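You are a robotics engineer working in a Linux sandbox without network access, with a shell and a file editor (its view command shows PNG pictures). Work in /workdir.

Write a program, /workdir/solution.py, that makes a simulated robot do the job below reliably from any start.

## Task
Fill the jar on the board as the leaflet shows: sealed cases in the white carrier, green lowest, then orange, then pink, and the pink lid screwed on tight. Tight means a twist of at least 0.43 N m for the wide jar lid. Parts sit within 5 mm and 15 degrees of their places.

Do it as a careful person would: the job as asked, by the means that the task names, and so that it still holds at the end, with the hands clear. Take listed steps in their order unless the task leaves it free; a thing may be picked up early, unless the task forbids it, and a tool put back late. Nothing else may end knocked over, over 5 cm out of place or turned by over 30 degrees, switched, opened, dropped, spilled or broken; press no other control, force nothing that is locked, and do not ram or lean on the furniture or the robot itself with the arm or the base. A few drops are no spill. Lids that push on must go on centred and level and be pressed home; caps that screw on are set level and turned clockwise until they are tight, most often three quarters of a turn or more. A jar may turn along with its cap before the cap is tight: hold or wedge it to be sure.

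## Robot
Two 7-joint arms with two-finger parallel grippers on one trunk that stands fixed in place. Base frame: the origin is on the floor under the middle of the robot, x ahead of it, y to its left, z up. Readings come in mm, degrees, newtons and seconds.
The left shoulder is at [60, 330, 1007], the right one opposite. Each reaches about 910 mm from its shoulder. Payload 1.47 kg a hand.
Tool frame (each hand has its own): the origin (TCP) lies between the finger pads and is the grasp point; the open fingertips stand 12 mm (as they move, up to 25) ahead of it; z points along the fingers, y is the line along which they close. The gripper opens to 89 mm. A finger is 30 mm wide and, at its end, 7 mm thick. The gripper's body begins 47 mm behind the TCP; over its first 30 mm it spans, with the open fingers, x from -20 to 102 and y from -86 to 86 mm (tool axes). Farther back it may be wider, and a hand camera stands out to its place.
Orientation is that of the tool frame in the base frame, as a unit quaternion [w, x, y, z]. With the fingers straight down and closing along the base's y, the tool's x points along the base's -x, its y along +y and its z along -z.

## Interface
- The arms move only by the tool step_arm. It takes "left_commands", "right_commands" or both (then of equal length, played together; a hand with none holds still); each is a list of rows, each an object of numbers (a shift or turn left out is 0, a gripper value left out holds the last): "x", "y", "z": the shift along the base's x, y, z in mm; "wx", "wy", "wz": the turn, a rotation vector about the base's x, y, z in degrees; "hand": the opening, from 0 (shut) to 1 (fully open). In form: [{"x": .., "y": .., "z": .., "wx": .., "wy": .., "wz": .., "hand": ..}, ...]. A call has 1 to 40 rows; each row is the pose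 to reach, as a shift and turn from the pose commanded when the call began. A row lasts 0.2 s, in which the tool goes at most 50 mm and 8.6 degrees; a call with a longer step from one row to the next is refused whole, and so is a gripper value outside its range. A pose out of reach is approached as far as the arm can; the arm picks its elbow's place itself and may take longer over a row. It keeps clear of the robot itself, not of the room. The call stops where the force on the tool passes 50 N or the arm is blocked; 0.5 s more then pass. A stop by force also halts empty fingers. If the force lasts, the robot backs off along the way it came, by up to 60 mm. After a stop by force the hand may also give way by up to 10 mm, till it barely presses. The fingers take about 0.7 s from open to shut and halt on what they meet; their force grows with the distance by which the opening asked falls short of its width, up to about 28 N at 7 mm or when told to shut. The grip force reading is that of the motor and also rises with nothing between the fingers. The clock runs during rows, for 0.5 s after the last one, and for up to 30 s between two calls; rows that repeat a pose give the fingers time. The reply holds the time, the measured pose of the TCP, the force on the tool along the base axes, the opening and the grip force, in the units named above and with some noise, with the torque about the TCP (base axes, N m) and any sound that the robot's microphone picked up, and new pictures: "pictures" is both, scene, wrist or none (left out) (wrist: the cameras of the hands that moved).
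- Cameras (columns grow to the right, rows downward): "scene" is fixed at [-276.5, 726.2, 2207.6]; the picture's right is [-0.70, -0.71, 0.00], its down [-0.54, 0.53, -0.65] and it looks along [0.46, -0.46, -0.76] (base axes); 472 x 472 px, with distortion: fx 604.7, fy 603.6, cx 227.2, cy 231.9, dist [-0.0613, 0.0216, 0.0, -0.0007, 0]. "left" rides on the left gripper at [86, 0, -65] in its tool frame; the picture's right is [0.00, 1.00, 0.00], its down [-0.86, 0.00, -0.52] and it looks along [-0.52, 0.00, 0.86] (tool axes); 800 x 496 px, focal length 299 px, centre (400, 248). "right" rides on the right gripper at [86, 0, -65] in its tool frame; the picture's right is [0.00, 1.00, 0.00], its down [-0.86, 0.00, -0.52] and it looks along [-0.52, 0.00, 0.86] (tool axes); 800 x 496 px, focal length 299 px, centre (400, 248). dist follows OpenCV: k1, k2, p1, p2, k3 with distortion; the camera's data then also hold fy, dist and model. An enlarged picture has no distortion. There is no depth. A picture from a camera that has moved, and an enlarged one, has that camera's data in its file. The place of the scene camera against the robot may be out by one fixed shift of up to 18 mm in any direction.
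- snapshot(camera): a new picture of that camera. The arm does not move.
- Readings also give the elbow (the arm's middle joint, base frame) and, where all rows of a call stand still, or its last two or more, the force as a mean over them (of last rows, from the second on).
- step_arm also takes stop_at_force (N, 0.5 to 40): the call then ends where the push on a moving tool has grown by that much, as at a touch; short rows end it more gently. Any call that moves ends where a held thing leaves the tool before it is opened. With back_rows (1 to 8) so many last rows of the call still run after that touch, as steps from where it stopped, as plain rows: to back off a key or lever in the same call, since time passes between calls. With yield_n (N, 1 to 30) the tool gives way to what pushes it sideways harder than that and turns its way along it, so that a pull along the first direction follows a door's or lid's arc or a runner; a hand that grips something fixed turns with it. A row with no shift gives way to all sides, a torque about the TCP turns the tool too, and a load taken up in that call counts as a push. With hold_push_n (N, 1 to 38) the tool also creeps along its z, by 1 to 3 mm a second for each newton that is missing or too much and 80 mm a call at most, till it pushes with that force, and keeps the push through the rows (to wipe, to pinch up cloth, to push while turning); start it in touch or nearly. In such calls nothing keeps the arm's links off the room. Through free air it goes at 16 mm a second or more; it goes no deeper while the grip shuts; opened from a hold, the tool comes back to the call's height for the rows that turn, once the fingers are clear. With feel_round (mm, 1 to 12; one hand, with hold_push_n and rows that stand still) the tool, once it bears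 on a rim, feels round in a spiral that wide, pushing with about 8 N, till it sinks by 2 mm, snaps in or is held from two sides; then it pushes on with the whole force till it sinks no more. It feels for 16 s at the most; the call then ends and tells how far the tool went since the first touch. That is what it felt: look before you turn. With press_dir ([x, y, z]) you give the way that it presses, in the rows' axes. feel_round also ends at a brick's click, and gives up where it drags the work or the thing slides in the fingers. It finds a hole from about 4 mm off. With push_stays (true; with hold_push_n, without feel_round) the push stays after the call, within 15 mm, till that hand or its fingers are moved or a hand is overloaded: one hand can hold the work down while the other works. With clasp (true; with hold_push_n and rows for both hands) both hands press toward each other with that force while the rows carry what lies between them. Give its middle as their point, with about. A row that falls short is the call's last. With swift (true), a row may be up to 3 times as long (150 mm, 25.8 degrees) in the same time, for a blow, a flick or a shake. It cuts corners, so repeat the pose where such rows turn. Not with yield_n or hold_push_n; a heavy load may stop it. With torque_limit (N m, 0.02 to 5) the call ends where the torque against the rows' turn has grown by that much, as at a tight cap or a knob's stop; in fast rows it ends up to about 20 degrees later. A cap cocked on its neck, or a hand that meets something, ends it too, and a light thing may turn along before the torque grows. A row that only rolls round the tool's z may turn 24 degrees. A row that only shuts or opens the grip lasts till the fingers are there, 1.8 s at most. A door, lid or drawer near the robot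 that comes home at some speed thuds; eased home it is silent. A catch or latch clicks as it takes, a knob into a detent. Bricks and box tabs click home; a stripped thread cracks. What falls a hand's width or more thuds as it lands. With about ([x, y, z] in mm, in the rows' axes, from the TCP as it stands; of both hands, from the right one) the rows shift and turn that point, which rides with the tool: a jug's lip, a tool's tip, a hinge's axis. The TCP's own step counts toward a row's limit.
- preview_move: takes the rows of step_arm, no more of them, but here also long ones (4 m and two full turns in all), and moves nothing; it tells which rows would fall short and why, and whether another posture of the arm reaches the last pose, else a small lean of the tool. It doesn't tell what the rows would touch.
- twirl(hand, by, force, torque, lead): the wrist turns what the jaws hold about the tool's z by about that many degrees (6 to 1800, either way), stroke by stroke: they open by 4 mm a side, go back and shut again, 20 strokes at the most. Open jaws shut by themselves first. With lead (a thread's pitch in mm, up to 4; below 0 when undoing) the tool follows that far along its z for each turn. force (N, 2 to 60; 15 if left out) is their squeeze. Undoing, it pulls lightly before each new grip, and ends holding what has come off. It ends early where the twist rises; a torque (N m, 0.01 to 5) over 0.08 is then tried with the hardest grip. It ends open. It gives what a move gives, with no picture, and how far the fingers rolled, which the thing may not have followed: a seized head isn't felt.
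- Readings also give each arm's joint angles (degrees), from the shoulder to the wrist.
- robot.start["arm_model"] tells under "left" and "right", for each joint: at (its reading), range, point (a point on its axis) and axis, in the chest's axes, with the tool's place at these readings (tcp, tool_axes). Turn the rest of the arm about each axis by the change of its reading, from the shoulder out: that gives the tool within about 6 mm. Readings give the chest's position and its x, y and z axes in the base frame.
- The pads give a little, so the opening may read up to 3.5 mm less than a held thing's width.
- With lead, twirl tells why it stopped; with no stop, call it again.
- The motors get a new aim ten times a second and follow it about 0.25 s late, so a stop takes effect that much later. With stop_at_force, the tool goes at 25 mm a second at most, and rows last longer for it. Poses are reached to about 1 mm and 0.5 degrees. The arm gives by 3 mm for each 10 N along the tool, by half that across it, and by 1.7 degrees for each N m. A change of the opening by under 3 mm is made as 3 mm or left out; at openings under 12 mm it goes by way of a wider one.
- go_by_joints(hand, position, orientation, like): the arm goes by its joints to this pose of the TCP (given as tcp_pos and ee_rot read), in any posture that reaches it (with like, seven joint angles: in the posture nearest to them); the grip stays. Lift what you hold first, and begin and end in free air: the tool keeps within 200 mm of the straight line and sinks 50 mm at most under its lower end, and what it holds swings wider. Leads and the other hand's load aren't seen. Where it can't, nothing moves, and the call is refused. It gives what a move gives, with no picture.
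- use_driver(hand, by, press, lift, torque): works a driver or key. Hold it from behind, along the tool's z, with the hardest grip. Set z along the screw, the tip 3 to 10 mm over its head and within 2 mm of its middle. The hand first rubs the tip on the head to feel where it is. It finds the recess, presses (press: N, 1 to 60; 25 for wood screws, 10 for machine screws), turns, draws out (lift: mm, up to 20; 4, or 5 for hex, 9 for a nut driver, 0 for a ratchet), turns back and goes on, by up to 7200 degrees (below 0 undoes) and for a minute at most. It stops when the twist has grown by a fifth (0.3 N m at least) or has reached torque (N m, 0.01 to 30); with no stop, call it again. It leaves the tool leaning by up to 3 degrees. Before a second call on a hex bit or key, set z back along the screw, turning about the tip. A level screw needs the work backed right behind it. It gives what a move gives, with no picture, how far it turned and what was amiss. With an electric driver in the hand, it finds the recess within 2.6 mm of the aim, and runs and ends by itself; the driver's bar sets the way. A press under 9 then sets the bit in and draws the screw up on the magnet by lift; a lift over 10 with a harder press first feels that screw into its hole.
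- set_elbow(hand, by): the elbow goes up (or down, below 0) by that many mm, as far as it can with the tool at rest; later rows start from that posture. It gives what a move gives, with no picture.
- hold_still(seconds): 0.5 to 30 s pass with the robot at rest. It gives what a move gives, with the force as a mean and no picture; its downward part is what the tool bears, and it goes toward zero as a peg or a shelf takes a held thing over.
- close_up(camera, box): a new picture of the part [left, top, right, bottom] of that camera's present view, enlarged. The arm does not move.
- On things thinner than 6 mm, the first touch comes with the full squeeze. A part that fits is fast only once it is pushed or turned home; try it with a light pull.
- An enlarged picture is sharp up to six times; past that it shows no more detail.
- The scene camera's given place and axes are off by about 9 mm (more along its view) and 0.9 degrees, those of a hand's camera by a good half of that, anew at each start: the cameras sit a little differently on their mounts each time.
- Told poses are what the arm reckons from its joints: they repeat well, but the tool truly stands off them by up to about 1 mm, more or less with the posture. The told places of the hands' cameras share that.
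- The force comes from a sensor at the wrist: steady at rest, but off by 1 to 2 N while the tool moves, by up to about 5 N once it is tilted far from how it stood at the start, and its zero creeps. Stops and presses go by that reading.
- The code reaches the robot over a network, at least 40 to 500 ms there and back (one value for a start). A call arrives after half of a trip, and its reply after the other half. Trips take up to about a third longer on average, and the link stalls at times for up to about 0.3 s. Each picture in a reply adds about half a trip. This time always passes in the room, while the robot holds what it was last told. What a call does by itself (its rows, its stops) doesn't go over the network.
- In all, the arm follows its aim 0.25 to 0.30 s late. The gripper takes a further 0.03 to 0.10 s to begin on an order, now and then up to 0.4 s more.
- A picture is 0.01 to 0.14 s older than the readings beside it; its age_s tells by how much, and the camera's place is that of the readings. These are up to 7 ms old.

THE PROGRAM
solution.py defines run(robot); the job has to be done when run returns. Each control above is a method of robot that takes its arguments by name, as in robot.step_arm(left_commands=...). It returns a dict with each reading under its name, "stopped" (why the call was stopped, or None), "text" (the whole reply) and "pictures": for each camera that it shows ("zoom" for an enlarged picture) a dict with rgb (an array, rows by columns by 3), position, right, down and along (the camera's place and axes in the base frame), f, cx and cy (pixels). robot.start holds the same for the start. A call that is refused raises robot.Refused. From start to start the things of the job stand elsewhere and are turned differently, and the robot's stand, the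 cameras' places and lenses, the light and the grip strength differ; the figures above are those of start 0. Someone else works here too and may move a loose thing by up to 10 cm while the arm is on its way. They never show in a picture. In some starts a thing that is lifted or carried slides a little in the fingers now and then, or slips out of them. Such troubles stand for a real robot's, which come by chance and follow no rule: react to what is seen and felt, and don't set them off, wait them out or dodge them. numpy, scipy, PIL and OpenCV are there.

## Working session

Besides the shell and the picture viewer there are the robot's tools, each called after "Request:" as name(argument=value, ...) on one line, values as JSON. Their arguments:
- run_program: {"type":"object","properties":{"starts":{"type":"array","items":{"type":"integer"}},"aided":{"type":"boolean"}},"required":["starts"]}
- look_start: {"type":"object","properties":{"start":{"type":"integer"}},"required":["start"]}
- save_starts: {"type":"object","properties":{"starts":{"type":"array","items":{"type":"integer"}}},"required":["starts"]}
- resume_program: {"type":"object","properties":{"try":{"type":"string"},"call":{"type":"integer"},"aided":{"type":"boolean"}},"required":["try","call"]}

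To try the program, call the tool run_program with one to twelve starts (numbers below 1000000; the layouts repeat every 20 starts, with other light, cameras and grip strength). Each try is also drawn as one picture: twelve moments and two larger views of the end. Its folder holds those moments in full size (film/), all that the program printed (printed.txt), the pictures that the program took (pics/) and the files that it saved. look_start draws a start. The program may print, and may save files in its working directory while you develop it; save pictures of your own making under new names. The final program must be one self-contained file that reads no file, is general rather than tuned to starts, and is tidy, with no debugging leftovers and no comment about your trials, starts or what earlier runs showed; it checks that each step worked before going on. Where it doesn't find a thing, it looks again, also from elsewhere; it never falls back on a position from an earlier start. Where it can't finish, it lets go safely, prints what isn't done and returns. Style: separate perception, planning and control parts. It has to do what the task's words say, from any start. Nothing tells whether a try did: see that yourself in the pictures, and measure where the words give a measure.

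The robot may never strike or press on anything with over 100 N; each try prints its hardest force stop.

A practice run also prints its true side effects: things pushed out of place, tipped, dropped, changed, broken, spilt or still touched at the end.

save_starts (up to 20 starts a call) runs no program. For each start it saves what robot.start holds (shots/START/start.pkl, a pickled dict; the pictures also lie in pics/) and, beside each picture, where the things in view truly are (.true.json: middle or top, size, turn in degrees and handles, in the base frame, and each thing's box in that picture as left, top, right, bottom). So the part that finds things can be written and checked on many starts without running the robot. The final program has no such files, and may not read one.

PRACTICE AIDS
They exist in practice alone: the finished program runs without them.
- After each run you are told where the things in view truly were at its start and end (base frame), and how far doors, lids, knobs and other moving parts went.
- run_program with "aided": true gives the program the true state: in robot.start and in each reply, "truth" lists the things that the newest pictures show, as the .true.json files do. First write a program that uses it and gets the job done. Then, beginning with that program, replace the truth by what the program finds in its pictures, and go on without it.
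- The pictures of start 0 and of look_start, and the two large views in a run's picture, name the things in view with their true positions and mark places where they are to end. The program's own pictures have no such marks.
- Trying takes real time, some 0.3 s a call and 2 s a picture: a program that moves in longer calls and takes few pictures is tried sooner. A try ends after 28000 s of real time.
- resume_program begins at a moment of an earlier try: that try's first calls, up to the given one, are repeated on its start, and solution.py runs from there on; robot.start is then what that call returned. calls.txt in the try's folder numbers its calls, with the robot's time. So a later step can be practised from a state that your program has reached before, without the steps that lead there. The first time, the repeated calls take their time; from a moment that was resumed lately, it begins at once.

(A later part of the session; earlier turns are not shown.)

```bash
cd /workdir; cat src/k_job.py
```

```text
# =====================================================================================
# The job
# =====================================================================================

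# Places for the left hand, mirrored for the right: to look for the board, and to wait.
FIRST_LOOKOUTS = [(330, 170, 1100), (450, 170, 1130), (400, 280, 1080)]
PARKING = (280, 390, 1280)
# Places over the board to look from: arm, x and y in the board's frame, turn of the hand against the arm.
LOOKOUTS = [("left", (-50, 130), 25), ("right", (-50, -130), 25), ("right", (-90, -250), 90),
            ("left", (-90, 250), 90), ("left", (-20, 60), 160), ("right", (-60, -60), 160)]
# How often each step may be taken, and how many searches may be in vain, till one more case is packed.
TRIES = {"survey": 3, "recover": 14, "place_carrier": 8, "pack_case": 12, "lift_carrier": 3, "take_off_stray": 6,
         "set_right": 7, "centre_carrier": 2, "close_jar": 5}
VAIN_SEARCHES = 3


class Job:
    def __init__(self, robot):
        start = robot.start
        chest = Pose(start["chest position"], np.transpose(start["chest axes"]))
        self.chains = {name: Chain(start["arm_model"][name], chest) for name in SIDES}
        self.arms = {name: Arm(robot, name) for name in SIDES}
        self.arm = self.arms["right"]  # the one at work; the other is parked
        self.scene = Scene()
        self.planner = Planner(self.scene, self.chains)
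        self.tried = collections.Counter()
        self.surveyed = self.tight = self.troubled = False

    # ---- Getting about ---------------------------------------------------------------

    def travel(self, arm, goal):
        points = hand_wires(round(arm.opening))
        if arm.held:
            points = np.r_[points, arm.grip.local(arm.held.part.wires)]
        route = goal and self.planner.route(arm.name, arm.joints, goal, points)
        if not route:
            raise Trouble(f"the {arm.name} arm has no free way")
        for pose, joints in route:
            try:
                arm.swing(pose, joints)
            except Refused:
                for waypoint in self.chains[arm.name].between(arm.joints, joints, 6) + [pose]:
                    arm.glide(waypoint)

    def downward(self, arm, place, swivel, pitch=0.0):
        """The tool pointing down at a place, swivelled outward from the line of its arm."""
        yaw = bearing(place - self.chains[arm.name].shoulder) + SIDES[arm.name] * swivel
        return Pose(place, turn([0, 0, yaw]) @ DOWN @ turn([0, pitch, 0]))

    def park(self, arm):
        goal = self.downward(arm, np.multiply(PARKING, [1, SIDES[arm.name], 1]), 60)
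        if not arm.aim.near(goal, 10, 10):
            self.travel(arm, goal)

    def send(self, name, goal, opening):
        """Put an arm to work at or near a pose in free air, with the other one parked."""
        for arm in self.arms.values():
            if arm.name != name:
                self.park(arm)
        self.arm = self.arms[name]
        if goal is None or not self.arm.aim.near(goal, 30, 25):
            self.travel(self.arm, goal)
        self.arm.set_opening(opening)

    def hover_for(self, move):
        """Send the arm of a move over its thing; returns that pose."""
        if move is None:
            raise Trouble("no way was found to reach the jar")
        hover = self.planner.hover(move.arm, move.thing.part, move.grip, move.thing.pose)
        with self.planner.trying(move.arm, move.thing.pose * move.grip):
            self.send(move.arm, hover, move.thing.part.opening)
        return hover

    def hover_over(self, thing):
        """Send an arm to where its camera sees a thing from near by."""
        self.scene.forget(thing)  # till it is seen again
        for name in self.arm_order():
            for pose in self.planner.viewpoints(name, thing.pose.p):
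                return self.send(name, pose, thing.part.opening)
        raise Trouble(f"the {thing.name} is out of reach")

    def arm_order(self):
        return sorted(SIDES, key=lambda name: name != self.arm.name)

    def rise(self):
        """Go straight up to the height of travel."""
        arm = self.arm
        hang = overhang(arm.held.part, arm.grip) if arm.held else 0.0
        height = self.planner.travel_height(hang)
        if arm.aim.p[2] < height - 5:
            clear = arm.aim.backed(min(STAND_OFF, height - arm.aim.p[2] - 5))
            top = self.planner.raised(arm.name, upright(clear) if slant(clear) > 8 else clear, hang)
            arm.glide(clear, top or clear.at_height(height))

    # ---- Looking ---------------------------------------------------------------------

    def find_board(self):
        for place in FIRST_LOOKOUTS:
            for arm in sorted(self.arms.values(), key=lambda arm: abs(arm.pose.p[1])):
                goal = self.downward(arm, np.multiply(place, [1, SIDES[arm.name], 1]), 30)
                arm.swing(goal, self.chains[arm.name].solve(goal))
                arm.set_opening(FULL_OPENING)
            fit = find_board([arm.look() for arm in self.arms.values()])
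            if fit.support > FAINT:
                return fit.pose
        raise Trouble("the board with the jar was not found")

    def look_out(self, name, place, swivel):
        goal = self.downward(self.arms[name], self.scene.board.apply([*place, 250]), swivel, 12)
        self.send(name, self.chains[name].leaned_in(goal, goal.p, 24), FULL_OPENING)
        view = self.arm.look()
        view.board_chroma = self.arm.board_chroma = board_chroma(view, self.scene.board)
        return view

    def survey(self):
        """Find the board, then the jar closely from two sides, and all that lies about."""
        self.scene.board = self.find_board()
        wide, close = [], []
        for lookout in LOOKOUTS[:2]:
            wide.append(self.look_out(*lookout))
            close.append(self.arm.look_at(self.scene.board.apply(45 * UP), 95))
        fit = fit_jar(close, fit_jar(wide, self.scene.board, (5, 5, 5, 0, 0, 1)).pose)
        if fit.support < FAINT:
            raise Trouble("the jar was not seen clearly")
        self.scene.board = fit.pose
        for view in wide:
            self.scene.update(view)
        self.surveyed = True

    def search(self, kind):
        """The loose things of a kind; where none is known, they are looked for from place after place."""
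        for lookout in LOOKOUTS:
            if not self.scene.lying(kind):
                self.scene.update(self.look_out(*lookout))
                self.scene.margin = 150.0
        if not self.scene.lying(kind):
            self.tried["search"] += 1
            if kind in LAYERS and self.tried["search"] == 1:  # it may be hidden in the jar
                self.scene.stray = np.zeros(3)
            raise Trouble(f"no {Thing(kind, None).name} was found")
        return sorted(self.scene.lying(kind), key=lambda thing: np.linalg.norm(thing.pose.p - self.arm.pose.p))

    def gauge_grip(self, view):
        """See anew how the thing sits in the fingers, if it shows clearly; returns whether it did."""
        arm = self.arm
        fit = find_held(view.within(arm.pose), self.scene.model(arm.held.kind), arm.grip.inverse())
        if fit.support > SURE:
            arm.grip, arm.held.pose = fit.pose.inverse(), arm.pose * fit.pose
        return fit.support > SURE

    def gauge_jar(self, view):
        """See anew where the jar stands, if enough of it shows; returns whether it did."""
        fit = fit_jar([view], self.scene.board, (3, 3, 1, 0, 0, 1))
        if fit.support > FAINT:
            self.scene.board = fit.pose
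        return fit.support > FAINT

    def gauge_carrier(self, views, carrier, play=2.5):
        model = self.scene.model("carrier")
        fit = model.fit(views, carrier.pose, (play, play, 0.7, 0, 0, 4), WIDE_REACHES if play > 3 else FAIR_REACHES)
        if fit.support < LIKELY:
            self.scene.forget(carrier)
            raise Trouble("the carrier is not seen where it was")
        carrier.pose = fit.pose

    def gauge_lid(self):
        """See how the lid sits on the jar; returns its pose in the board's frame."""
        board = self.scene.board
        fit = find_lid_on_jar(self.arm.look_at(board.apply(JAR_HEIGHT * UP), 80).within(board))
        if fit.support < LIKELY:
            raise Trouble("the lid is not seen on the jar")
        self.scene.lid = Thing("lid", board * fit.pose)
        return fit.pose

    def inspect(self, carrier, filled=None):
        """See, from over it, how the carrier stands and how its topmost cases lie."""
        view = self.arm.look_at(carrier.middle, 66)
        self.gauge_carrier([view], carrier, 2.5 if self.scene.carrier else 6.0)
        self.scene.read_bays(view, carrier, filled)

    def look_for_stray(self, carrier):
        """Look at the carrier from all round; returns the case that lies amiss on it, or None."""
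        views = []
        for pose in self.planner.viewpoints(self.arm.name, carrier.pose.p):
            self.travel(self.arm, pose)
            views.append(self.arm.look_at(carrier.middle, 75))
        if len(views) < 2:
            raise Trouble("the carrier can't be seen from all round")
        self.gauge_carrier(views, carrier)
        return self.scene.read_stray(views, carrier)

    def look_into_jar(self):
        scene = self.scene
        self.hover_for(next(self.planner.holds(Thing("carrier", scene.board * CARRIER_SEATS[0]), self.arm_order()), None))
        view = self.arm.look_at(scene.board.apply(60 * UP), 85)
        scene.read_jar(view)
        if scene.carrier and not scene.lid:
            self.gauge_jar(view.behind(scene.solids(scene.carrier)))
        elif not scene.lid and not self.gauge_jar(view):
            self.surveyed = False
            raise Trouble("the jar is not seen where it was")

    # ---- Taking and leaving ----------------------------------------------------------

    def approach(self, kind, plan):
        """Hover over a thing of this kind that was just seen to be there; returns the move planned for it."""
        things, confirmed = self.search(kind), False
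        for _ in range(4):
            move = plan(things)
            thing = move.thing if move else things[0]
            if move:
                hover = self.hover_for(move)
                if confirmed:
                    return move, hover
            elif confirmed:
                self.scene.forget(thing)
                raise Trouble(f"no way was found to take the {thing.name}")
            else:
                self.hover_over(thing)
            self.scene.update(self.arm.look(), within=260, expected=thing)
            confirmed = any(np.linalg.norm(seen.pose.p - thing.pose.p) < 30 for seen in self.scene.lying(kind))
            if confirmed and kind in LAYERS:
                case = self.search(kind)[0]
                self.scene.update(self.arm.look_at(case.middle, 42), kinds=[kind], expected=case)
            things = self.search(kind)[:1]
        raise Trouble(f"the {things[0].name} is not seen in the same place twice")

    def close_in(self, move):
        """Go from just before a thing till it is between the fingers."""
        tool = move.thing.pose * move.grip
        with self.planner.trying(move.arm, tool):
            self.arm.glide(tool.backed(STAND_OFF - 12))
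            if self.arm.feel(tool, 6) > 2.5:
                raise Trouble(f"the fingers met something on their way to the {move.thing.name}")

    def home_in(self, move):
        """Go from the hover to just before a loose thing, and see there how it lies."""
        arm, thing = self.arm, move.thing
        for _ in range(3):
            with self.planner.trying(arm.name, thing.pose * move.grip):
                arm.glide((thing.pose * move.grip).backed(STAND_OFF))
                view = arm.look_at(thing.middle, thing.part.radius + 8)
                fit = self.scene.model(thing.kind).fit([view], thing.pose, (3, 3, 3, 6, 6, 5))
                if fit.support < SURE:
                    break
                believed, thing.pose = thing.pose, fit.pose.levelled() if fit.pose.tilt < 3.5 else fit.pose
                if (not self.planner.has_room(thing, thing.pose * move.grip, 0.5)
                        or move.bay is not None and sealed(view, thing.kind, thing.pose) < 0.05):
                    raise Trouble(f"the {thing.name} lies otherwise than it seemed")
            if thing.pose.near(believed, 3.5, 6):
                return
        raise Trouble(f"the {thing.name} is no longer where it was seen")

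    def take(self, kind, plan):
        """Pick up a loose thing of this kind; returns the move planned for it."""
        move, hover = self.approach(kind, plan)
        self.scene.forget(move.thing)
        if not self.arm.aim.near(hover, 10, 5):
            self.arm.glide(hover)
        self.home_in(move)
        self.close_in(move)
        self.arm.seize(move.thing, move.grip)
        self.arm.glide(self.arm.aim.backed(STAND_OFF), hover)
        return move

    def bring(self, goal):
        """Carry the held thing till it hovers over a pose."""
        hover = self.planner.hover(self.arm.name, self.arm.held.part, self.arm.grip, goal)
        self.travel(self.arm, hover)
        return hover

    def bring_to_jar(self, goal):
        """Carry the held carrier or lid to just over the jar's mouth; returns the goal as seen from there."""
        arm, seat = self.arm, self.scene.board.inverse() * goal
        self.bring(goal)
        view = arm.look_at(self.scene.board.apply(90 * UP), 100)
        if not self.gauge_grip(view) and arm.held.part is CARRIER:  # the lid is checked once it lies on the jar
            raise Trouble("the carrier has shifted in the fingers")
        self.gauge_jar(view.behind(self.scene.solids(arm.held)))
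        arm.glide(self.planner.over_mouth(arm.name, arm.held.part, arm.grip, self.scene.board * seat))
        return self.scene.board * seat

    def let_go(self):
        """Open the fingers; returns the thing that they held."""
        thing = self.arm.release(self.arm.held.part.opening)
        if thing.part is CARRIER:
            self.scene.carrier_yaw = thing.pose.yaw
        return thing

    def lay_down(self, rest):
        """Leave the held thing on the board, where it will rest in this pose."""
        arm = self.arm
        hover = self.bring(rest)
        arm.glide((rest * arm.grip).backed(STAND_OFF))
        self.gauge_grip(arm.look_at(arm.held.middle, arm.held.part.radius + 15))
        tool = rest * arm.grip
        if arm.feel(tool.shifted(8 * UP), 4) < 2.5:
            arm.feel(tool.shifted(-1.5 * UP), 4)
        self.scene.loose.insert(0, self.let_go())
        arm.glide(arm.aim.backed(STAND_OFF), hover)

    def get_clear(self):
        """End with an empty hand, clear of everything."""
        arm = self.arm
        self.rise()
        if arm.held:
            rest = next(self.planner.rests(arm.name, arm.held, arm.grip, [np.eye(3)], 12), None)
            if rest is None:
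                raise Trouble(f"there is no room to put the {arm.held.name} down")
            self.lay_down(rest)

    # ---- The carrier -----------------------------------------------------------------

    def place_carrier(self):
        seats = [self.scene.board * seat for seat in CARRIER_SEATS]
        move = self.take("carrier", lambda things: self.planner.knob_move(things[0], seats, self.arm_order()))
        self.stand_carrier(self.bring_to_jar(move.goal))

    def stand_carrier(self, seat):
        """Lower the held carrier onto the jar's floor and leave it there."""
        if self.arm.feel((seat * self.arm.grip).shifted(-1.5 * UP), 4) > 6:
            raise Trouble("the carrier did not go down into the jar")
        self.leave_carrier()

    def put_carrier_back(self, seat):
        """Lower the held carrier again; if the jar came along with it, feel the jar back in between its chocks."""
        arm, tool = self.arm, seat * self.arm.grip
        arm.feel(tool.shifted(-1.5 * UP), 4)
        for _ in range(4):
            if arm.pose.p[2] > tool.p[2] + 2.5:
                arm.settle()
        self.leave_carrier()

    def leave_carrier(self):
        self.scene.carrier = self.let_go()
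        self.rise()
        self.look_into_jar()

    def seize_carrier(self, move):
        """Take hold of the carrier in the jar; returns what the empty hand weighed."""
        self.hover_for(move)
        self.gauge_carrier([self.arm.look_at(move.thing.middle, 66)], move.thing)
        self.arm.glide((move.thing.pose * move.grip).backed(STAND_OFF))
        tare = self.arm.weigh()
        self.close_in(move)
        self.arm.seize(move.thing, move.grip)
        self.scene.carrier = None
        return tare

    def centre_carrier(self):
        self.seize_carrier(next(self.planner.holds(self.scene.carrier, self.arm_order()), None))
        arm, seat = self.arm, self.scene.carrier_seat(self.arm.held.pose)
        arm.glide(arm.aim.shifted(4 * UP), (seat * arm.grip).shifted(4 * UP))
        self.stand_carrier(seat)

    def lift_carrier(self):
        """Stand the carrier on the board, where the fingers can get at all that is on it."""
        scene = self.scene
        focus = scene.stray if scene.stray is not None else scene.packed[scene.to_set_right()[0]].p
        move = self.planner.lifting(focus, self.arm_order())
        heaviest = self.seize_carrier(move) + CARRIER_WEIGHT + CASE_WEIGHT * len(scene.packed) + 0.75 * JAR_WEIGHT
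        arm, seat = self.arm, scene.carrier_seat(move.thing.pose)
        aside = (1.5 + 0.8 * self.tried["lift_carrier"]) * unit(focus * [-1, -1, 0])  # lest a case catch under the neck
        arm.glide(arm.aim.shifted(4 * UP), seat * Pose(aside + 5 * UP) * arm.grip)
        if arm.feel(arm.aim.shifted(JAR_HEIGHT * UP), 6) > 5 or scene.stray is not None and arm.weigh() > heaviest:
            self.put_carrier_back(seat)
            raise Trouble("the carrier does not come out of the jar")
        self.rise()
        self.lay_down(move.goal)

    # ---- The cases -------------------------------------------------------------------

    def pack_case(self):
        """Put one case into a bay, or else lay it so that it can go in next."""
        scene, planner = self.scene, self.planner
        layer = scene.open_layer()
        colour = LAYERS[layer]
        move = self.take(colour, lambda cases: planner.case_move(cases, layer, self.arm_order()))
        if move.bay is None:
            self.lay_down(move.goal)
            return
        arm, hover = self.arm, self.bring(move.goal)
        view = arm.look_at(scene.carrier.pose.apply(55 * UP), 66)
        if not (self.gauge_grip(view) and planner.suits_bay(arm.grip)):
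            raise Trouble(f"the {colour} case has shifted in the fingers")
        self.gauge_carrier([view.behind(scene.solids(arm.held))], scene.carrier)
        seat = scene.seat(layer, move.bay)
        mouth = planner.over_mouth(arm.name, CASE, arm.grip, seat)
        arm.glide(mouth)
        if arm.feel(planner.in_bay(arm.grip, seat), 4) > 5:
            raise Trouble(f"the {colour} case did not go down its bay")
        arm.release(CASE_WIDTH + 4.5)
        arm.glide(mouth, hover)
        self.inspect(scene.carrier, (layer, move.bay))
        if (layer, move.bay) not in scene.packed:
            raise Trouble(f"the {colour} case is not seen in its bay")
        if scene.full():
            self.look_into_jar()

    def visit_carrier(self):
        """Inspect the carrier, which stands on the board; returns it."""
        carrier = self.search("carrier")[0]
        self.hover_for(next(self.planner.holds(carrier, self.arm_order()), None))
        self.inspect(carrier)
        return carrier

    def unpack(self, move, carrier):
        """Take a case off the carrier and lay it on the board."""
        case, on_carrier = move.thing, carrier.pose.inverse() * move.thing.pose
        self.hover_for(move)
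        arm = self.arm
        self.gauge_carrier([arm.look_at(carrier.middle, 75)], carrier)
        case.pose = carrier.pose * on_carrier
        hover, above, entry, tool = self.planner.way_in(move)
        with self.planner.trying(arm.name, tool):
            arm.glide(hover, above, entry)
            if arm.feel(tool, 3) > 2.5:
                arm.glide(entry)
                raise Trouble(f"the fingers met something on their way to the {case.name} on the carrier")
            arm.seize(case, move.grip)
            if arm.feel(entry, 6) > 2.5:
                arm.feel(tool, 3)
                arm.release(case.part.opening)
                arm.glide(entry)
                raise Trouble(f"the {case.name} is stuck on the carrier")
        arm.glide(above, hover)
        self.lay_down(move.goal)
        self.scene.forget(case)
        self.scene.update(arm.look(), within=200, kinds=[case.kind])

    def push(self, stroke):
        """Push a case along with the fingertips on its top."""
        arm = self.arms[stroke.arm]
        with self.planner.trying(arm.name, stroke.start):
            self.send(arm.name, stroke.hover, stroke.opening)
            arm.glide(stroke.hover, stroke.start.backed(14))
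            if arm.feel(stroke.start.backed(-6), 3) > 12:
                raise Trouble("the fingertips met something on their way to a case on the carrier")
        arm.rub(stroke.end.at_height(arm.aim.p[2]), 4)
        arm.glide(stroke.end.backed(STAND_OFF), stroke.hover)
        arm.set_opening(CASE.opening)

    def take_off_stray(self):
        """Draw a stray case off the carrier if it lies between two bays, or else pick it off."""
        carrier, arms = self.visit_carrier(), self.arm_order()
        stray = self.look_for_stray(carrier)
        if stray is None:
            return
        between = abs(wrap(bearing(self.scene.stray), 120)) > 35 and np.linalg.norm(self.scene.stray[:2]) < 50
        stroke = self.planner.dragging(stray, carrier, arms)
        rather_draw = stroke and between and self.tried["take_off_stray"] % 3 != 0
        move = None if rather_draw else self.planner.unpacking(stray, carrier, arms)
        if move:
            self.unpack(move, carrier)
        elif stroke:
            self.push(stroke)
            self.scene.update(self.arm.look(), within=200, kinds=[stray.kind])
        else:
            raise Trouble(f"no way was found to take the stray {stray.name}")

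    def set_right(self):
        """Push a crooked case to its seat or, where that does not serve, take it out of its bay."""
        scene, carrier = self.scene, self.visit_carrier()
        for place in scene.to_set_right()[:1]:
            stroke = self.planner.straightening(carrier, place, self.arm_order())
            if stroke and self.tried["set_right"] < TRIES["set_right"] - 1:
                self.push(stroke)
            else:
                case = Thing(LAYERS[place[0]], carrier.pose * scene.packed.pop(place))
                move = self.planner.unpacking(case, carrier, self.arm_order())
                if move:
                    self.unpack(move, carrier)
                else:
                    scene.packed[place] = carrier.pose.inverse() * case.pose
            self.visit_carrier()

    # ---- The lid ---------------------------------------------------------------------

    def place_lid(self):
        """Set the lid on the jar's neck; returns the grip, in which the open fingers stay."""
        seats = [self.scene.board * Pose.level(LID_LOOSE * UP, yaw) for yaw in range(0, 360, 30)]
        move = self.take("lid", lambda things: self.planner.knob_move(things[0], seats, self.arm_order()))
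        seat = self.bring_to_jar(move.goal)
        if abs(self.arm.feel((seat * self.arm.grip).shifted(-8 * UP), 5) - 8) > 4:
            raise Trouble("the lid did not go onto the jar's neck")
        self.scene.lid = self.let_go()
        return self.arm.grip

    def reach_for_lid(self):
        """Bring the open fingers to the knob of the lid on the jar; returns the grip."""
        move = next(self.planner.holds(self.scene.lid, self.arm_order()), None)
        self.hover_for(move)
        self.arm.glide((move.thing.pose * move.grip).backed(STAND_OFF))
        self.close_in(move)
        return move.grip

    def close_jar(self):
        """Screw the lid on; if it sits askew or does not run down its thread, take it off again."""
        grip = self.reach_for_lid() if self.scene.lid else self.place_lid()
        arm, before = self.arm, self.gauge_lid()
        if before.near(Pose(LID_LOOSE * UP), 6.5, 3):
            twist = arm.screw(540, 1.3 * LID_TIGHT, LID_PITCH)
            arm.set_opening(LID.opening)
            after = self.gauge_lid()
            if after.tilt < 1.5 and after.p[2] < max(before.p[2] - 1.5, LID_HOME + 1.5):
                self.tight = twist > 1.05 * LID_TIGHT
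                self.rise()
                return
        arm.screw(-400, 1.0, LID_PITCH)
        if arm.opening < LID.width + 3:
            arm.seize(self.scene.lid, grip)
            self.scene.lid = None
        raise Trouble("the lid did not sit right on the jar")

    # ---- The whole -------------------------------------------------------------------

    def recover(self):
        scene = self.scene
        self.get_clear()
        self.look_into_jar()
        if scene.carrier and scene.unaccounted():
            self.look_for_stray(scene.carrier)

    def agenda(self):
        """The steps that the state of the work calls for. Only the last of them can't be done without."""
        scene = self.scene
        if not self.surveyed:
            return [self.survey]
        if self.troubled:
            return [self.recover]
        if scene.lid:
            return [] if self.tight else [self.close_jar]
        amiss = [self.take_off_stray] * (scene.stray is not None) + [self.set_right] * bool(scene.to_set_right())
        if not scene.carrier:
            return amiss + [self.place_carrier]
        steps = [self.lift_carrier] if any(map(self.may_try, amiss)) else []
        if not scene.full():
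            return steps + [self.pack_case]
        return steps + [self.centre_carrier] * scene.off_centre() + [self.close_jar]

    def may_try(self, step):
        return self.tried[step.__name__] < TRIES[step.__name__] and self.tried["search"] < VAIN_SEARCHES

    def attempt(self, step):
        try:
            step()
            self.troubled = False
        except (Trouble, ValueError, cv2.error) as trouble:  # the latter two where a picture gives too little to go on
            print(f"Trouble: {trouble}.")
            self.troubled = True

    def work(self):
        most_packed = 0
        while step := next(filter(self.may_try, self.agenda()), None):
            self.tried[step.__name__] += 1
            self.attempt(step)
            if len(self.scene.packed) > most_packed:
                most_packed = len(self.scene.packed)
                self.tried.clear()

    def leave(self):
        if self.scene.board:
            self.get_clear()
            self.park(self.arm)

    def left_undone(self):
        scene = self.scene
        left = [] if scene.carrier else ["the carrier is not in the jar"]
        left += [f"{scene.missing(colour)} {colour} case(s) not packed" for colour in LAYERS if scene.missing(colour)]
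        left += [f"a {LAYERS[layer]} case does not sit in its place" for layer, _ in scene.crooked(ALLOWED)]
        return left if self.tight else left + ["the lid is not screwed on tight"]


def run(robot):
    job = Job(robot)
    job.work()
    job.attempt(job.leave)
    left = job.left_undone()
    print(f"Not done: {'; '.join(left)}." if left else "Done: the jar is filled and its lid is tight.")
```

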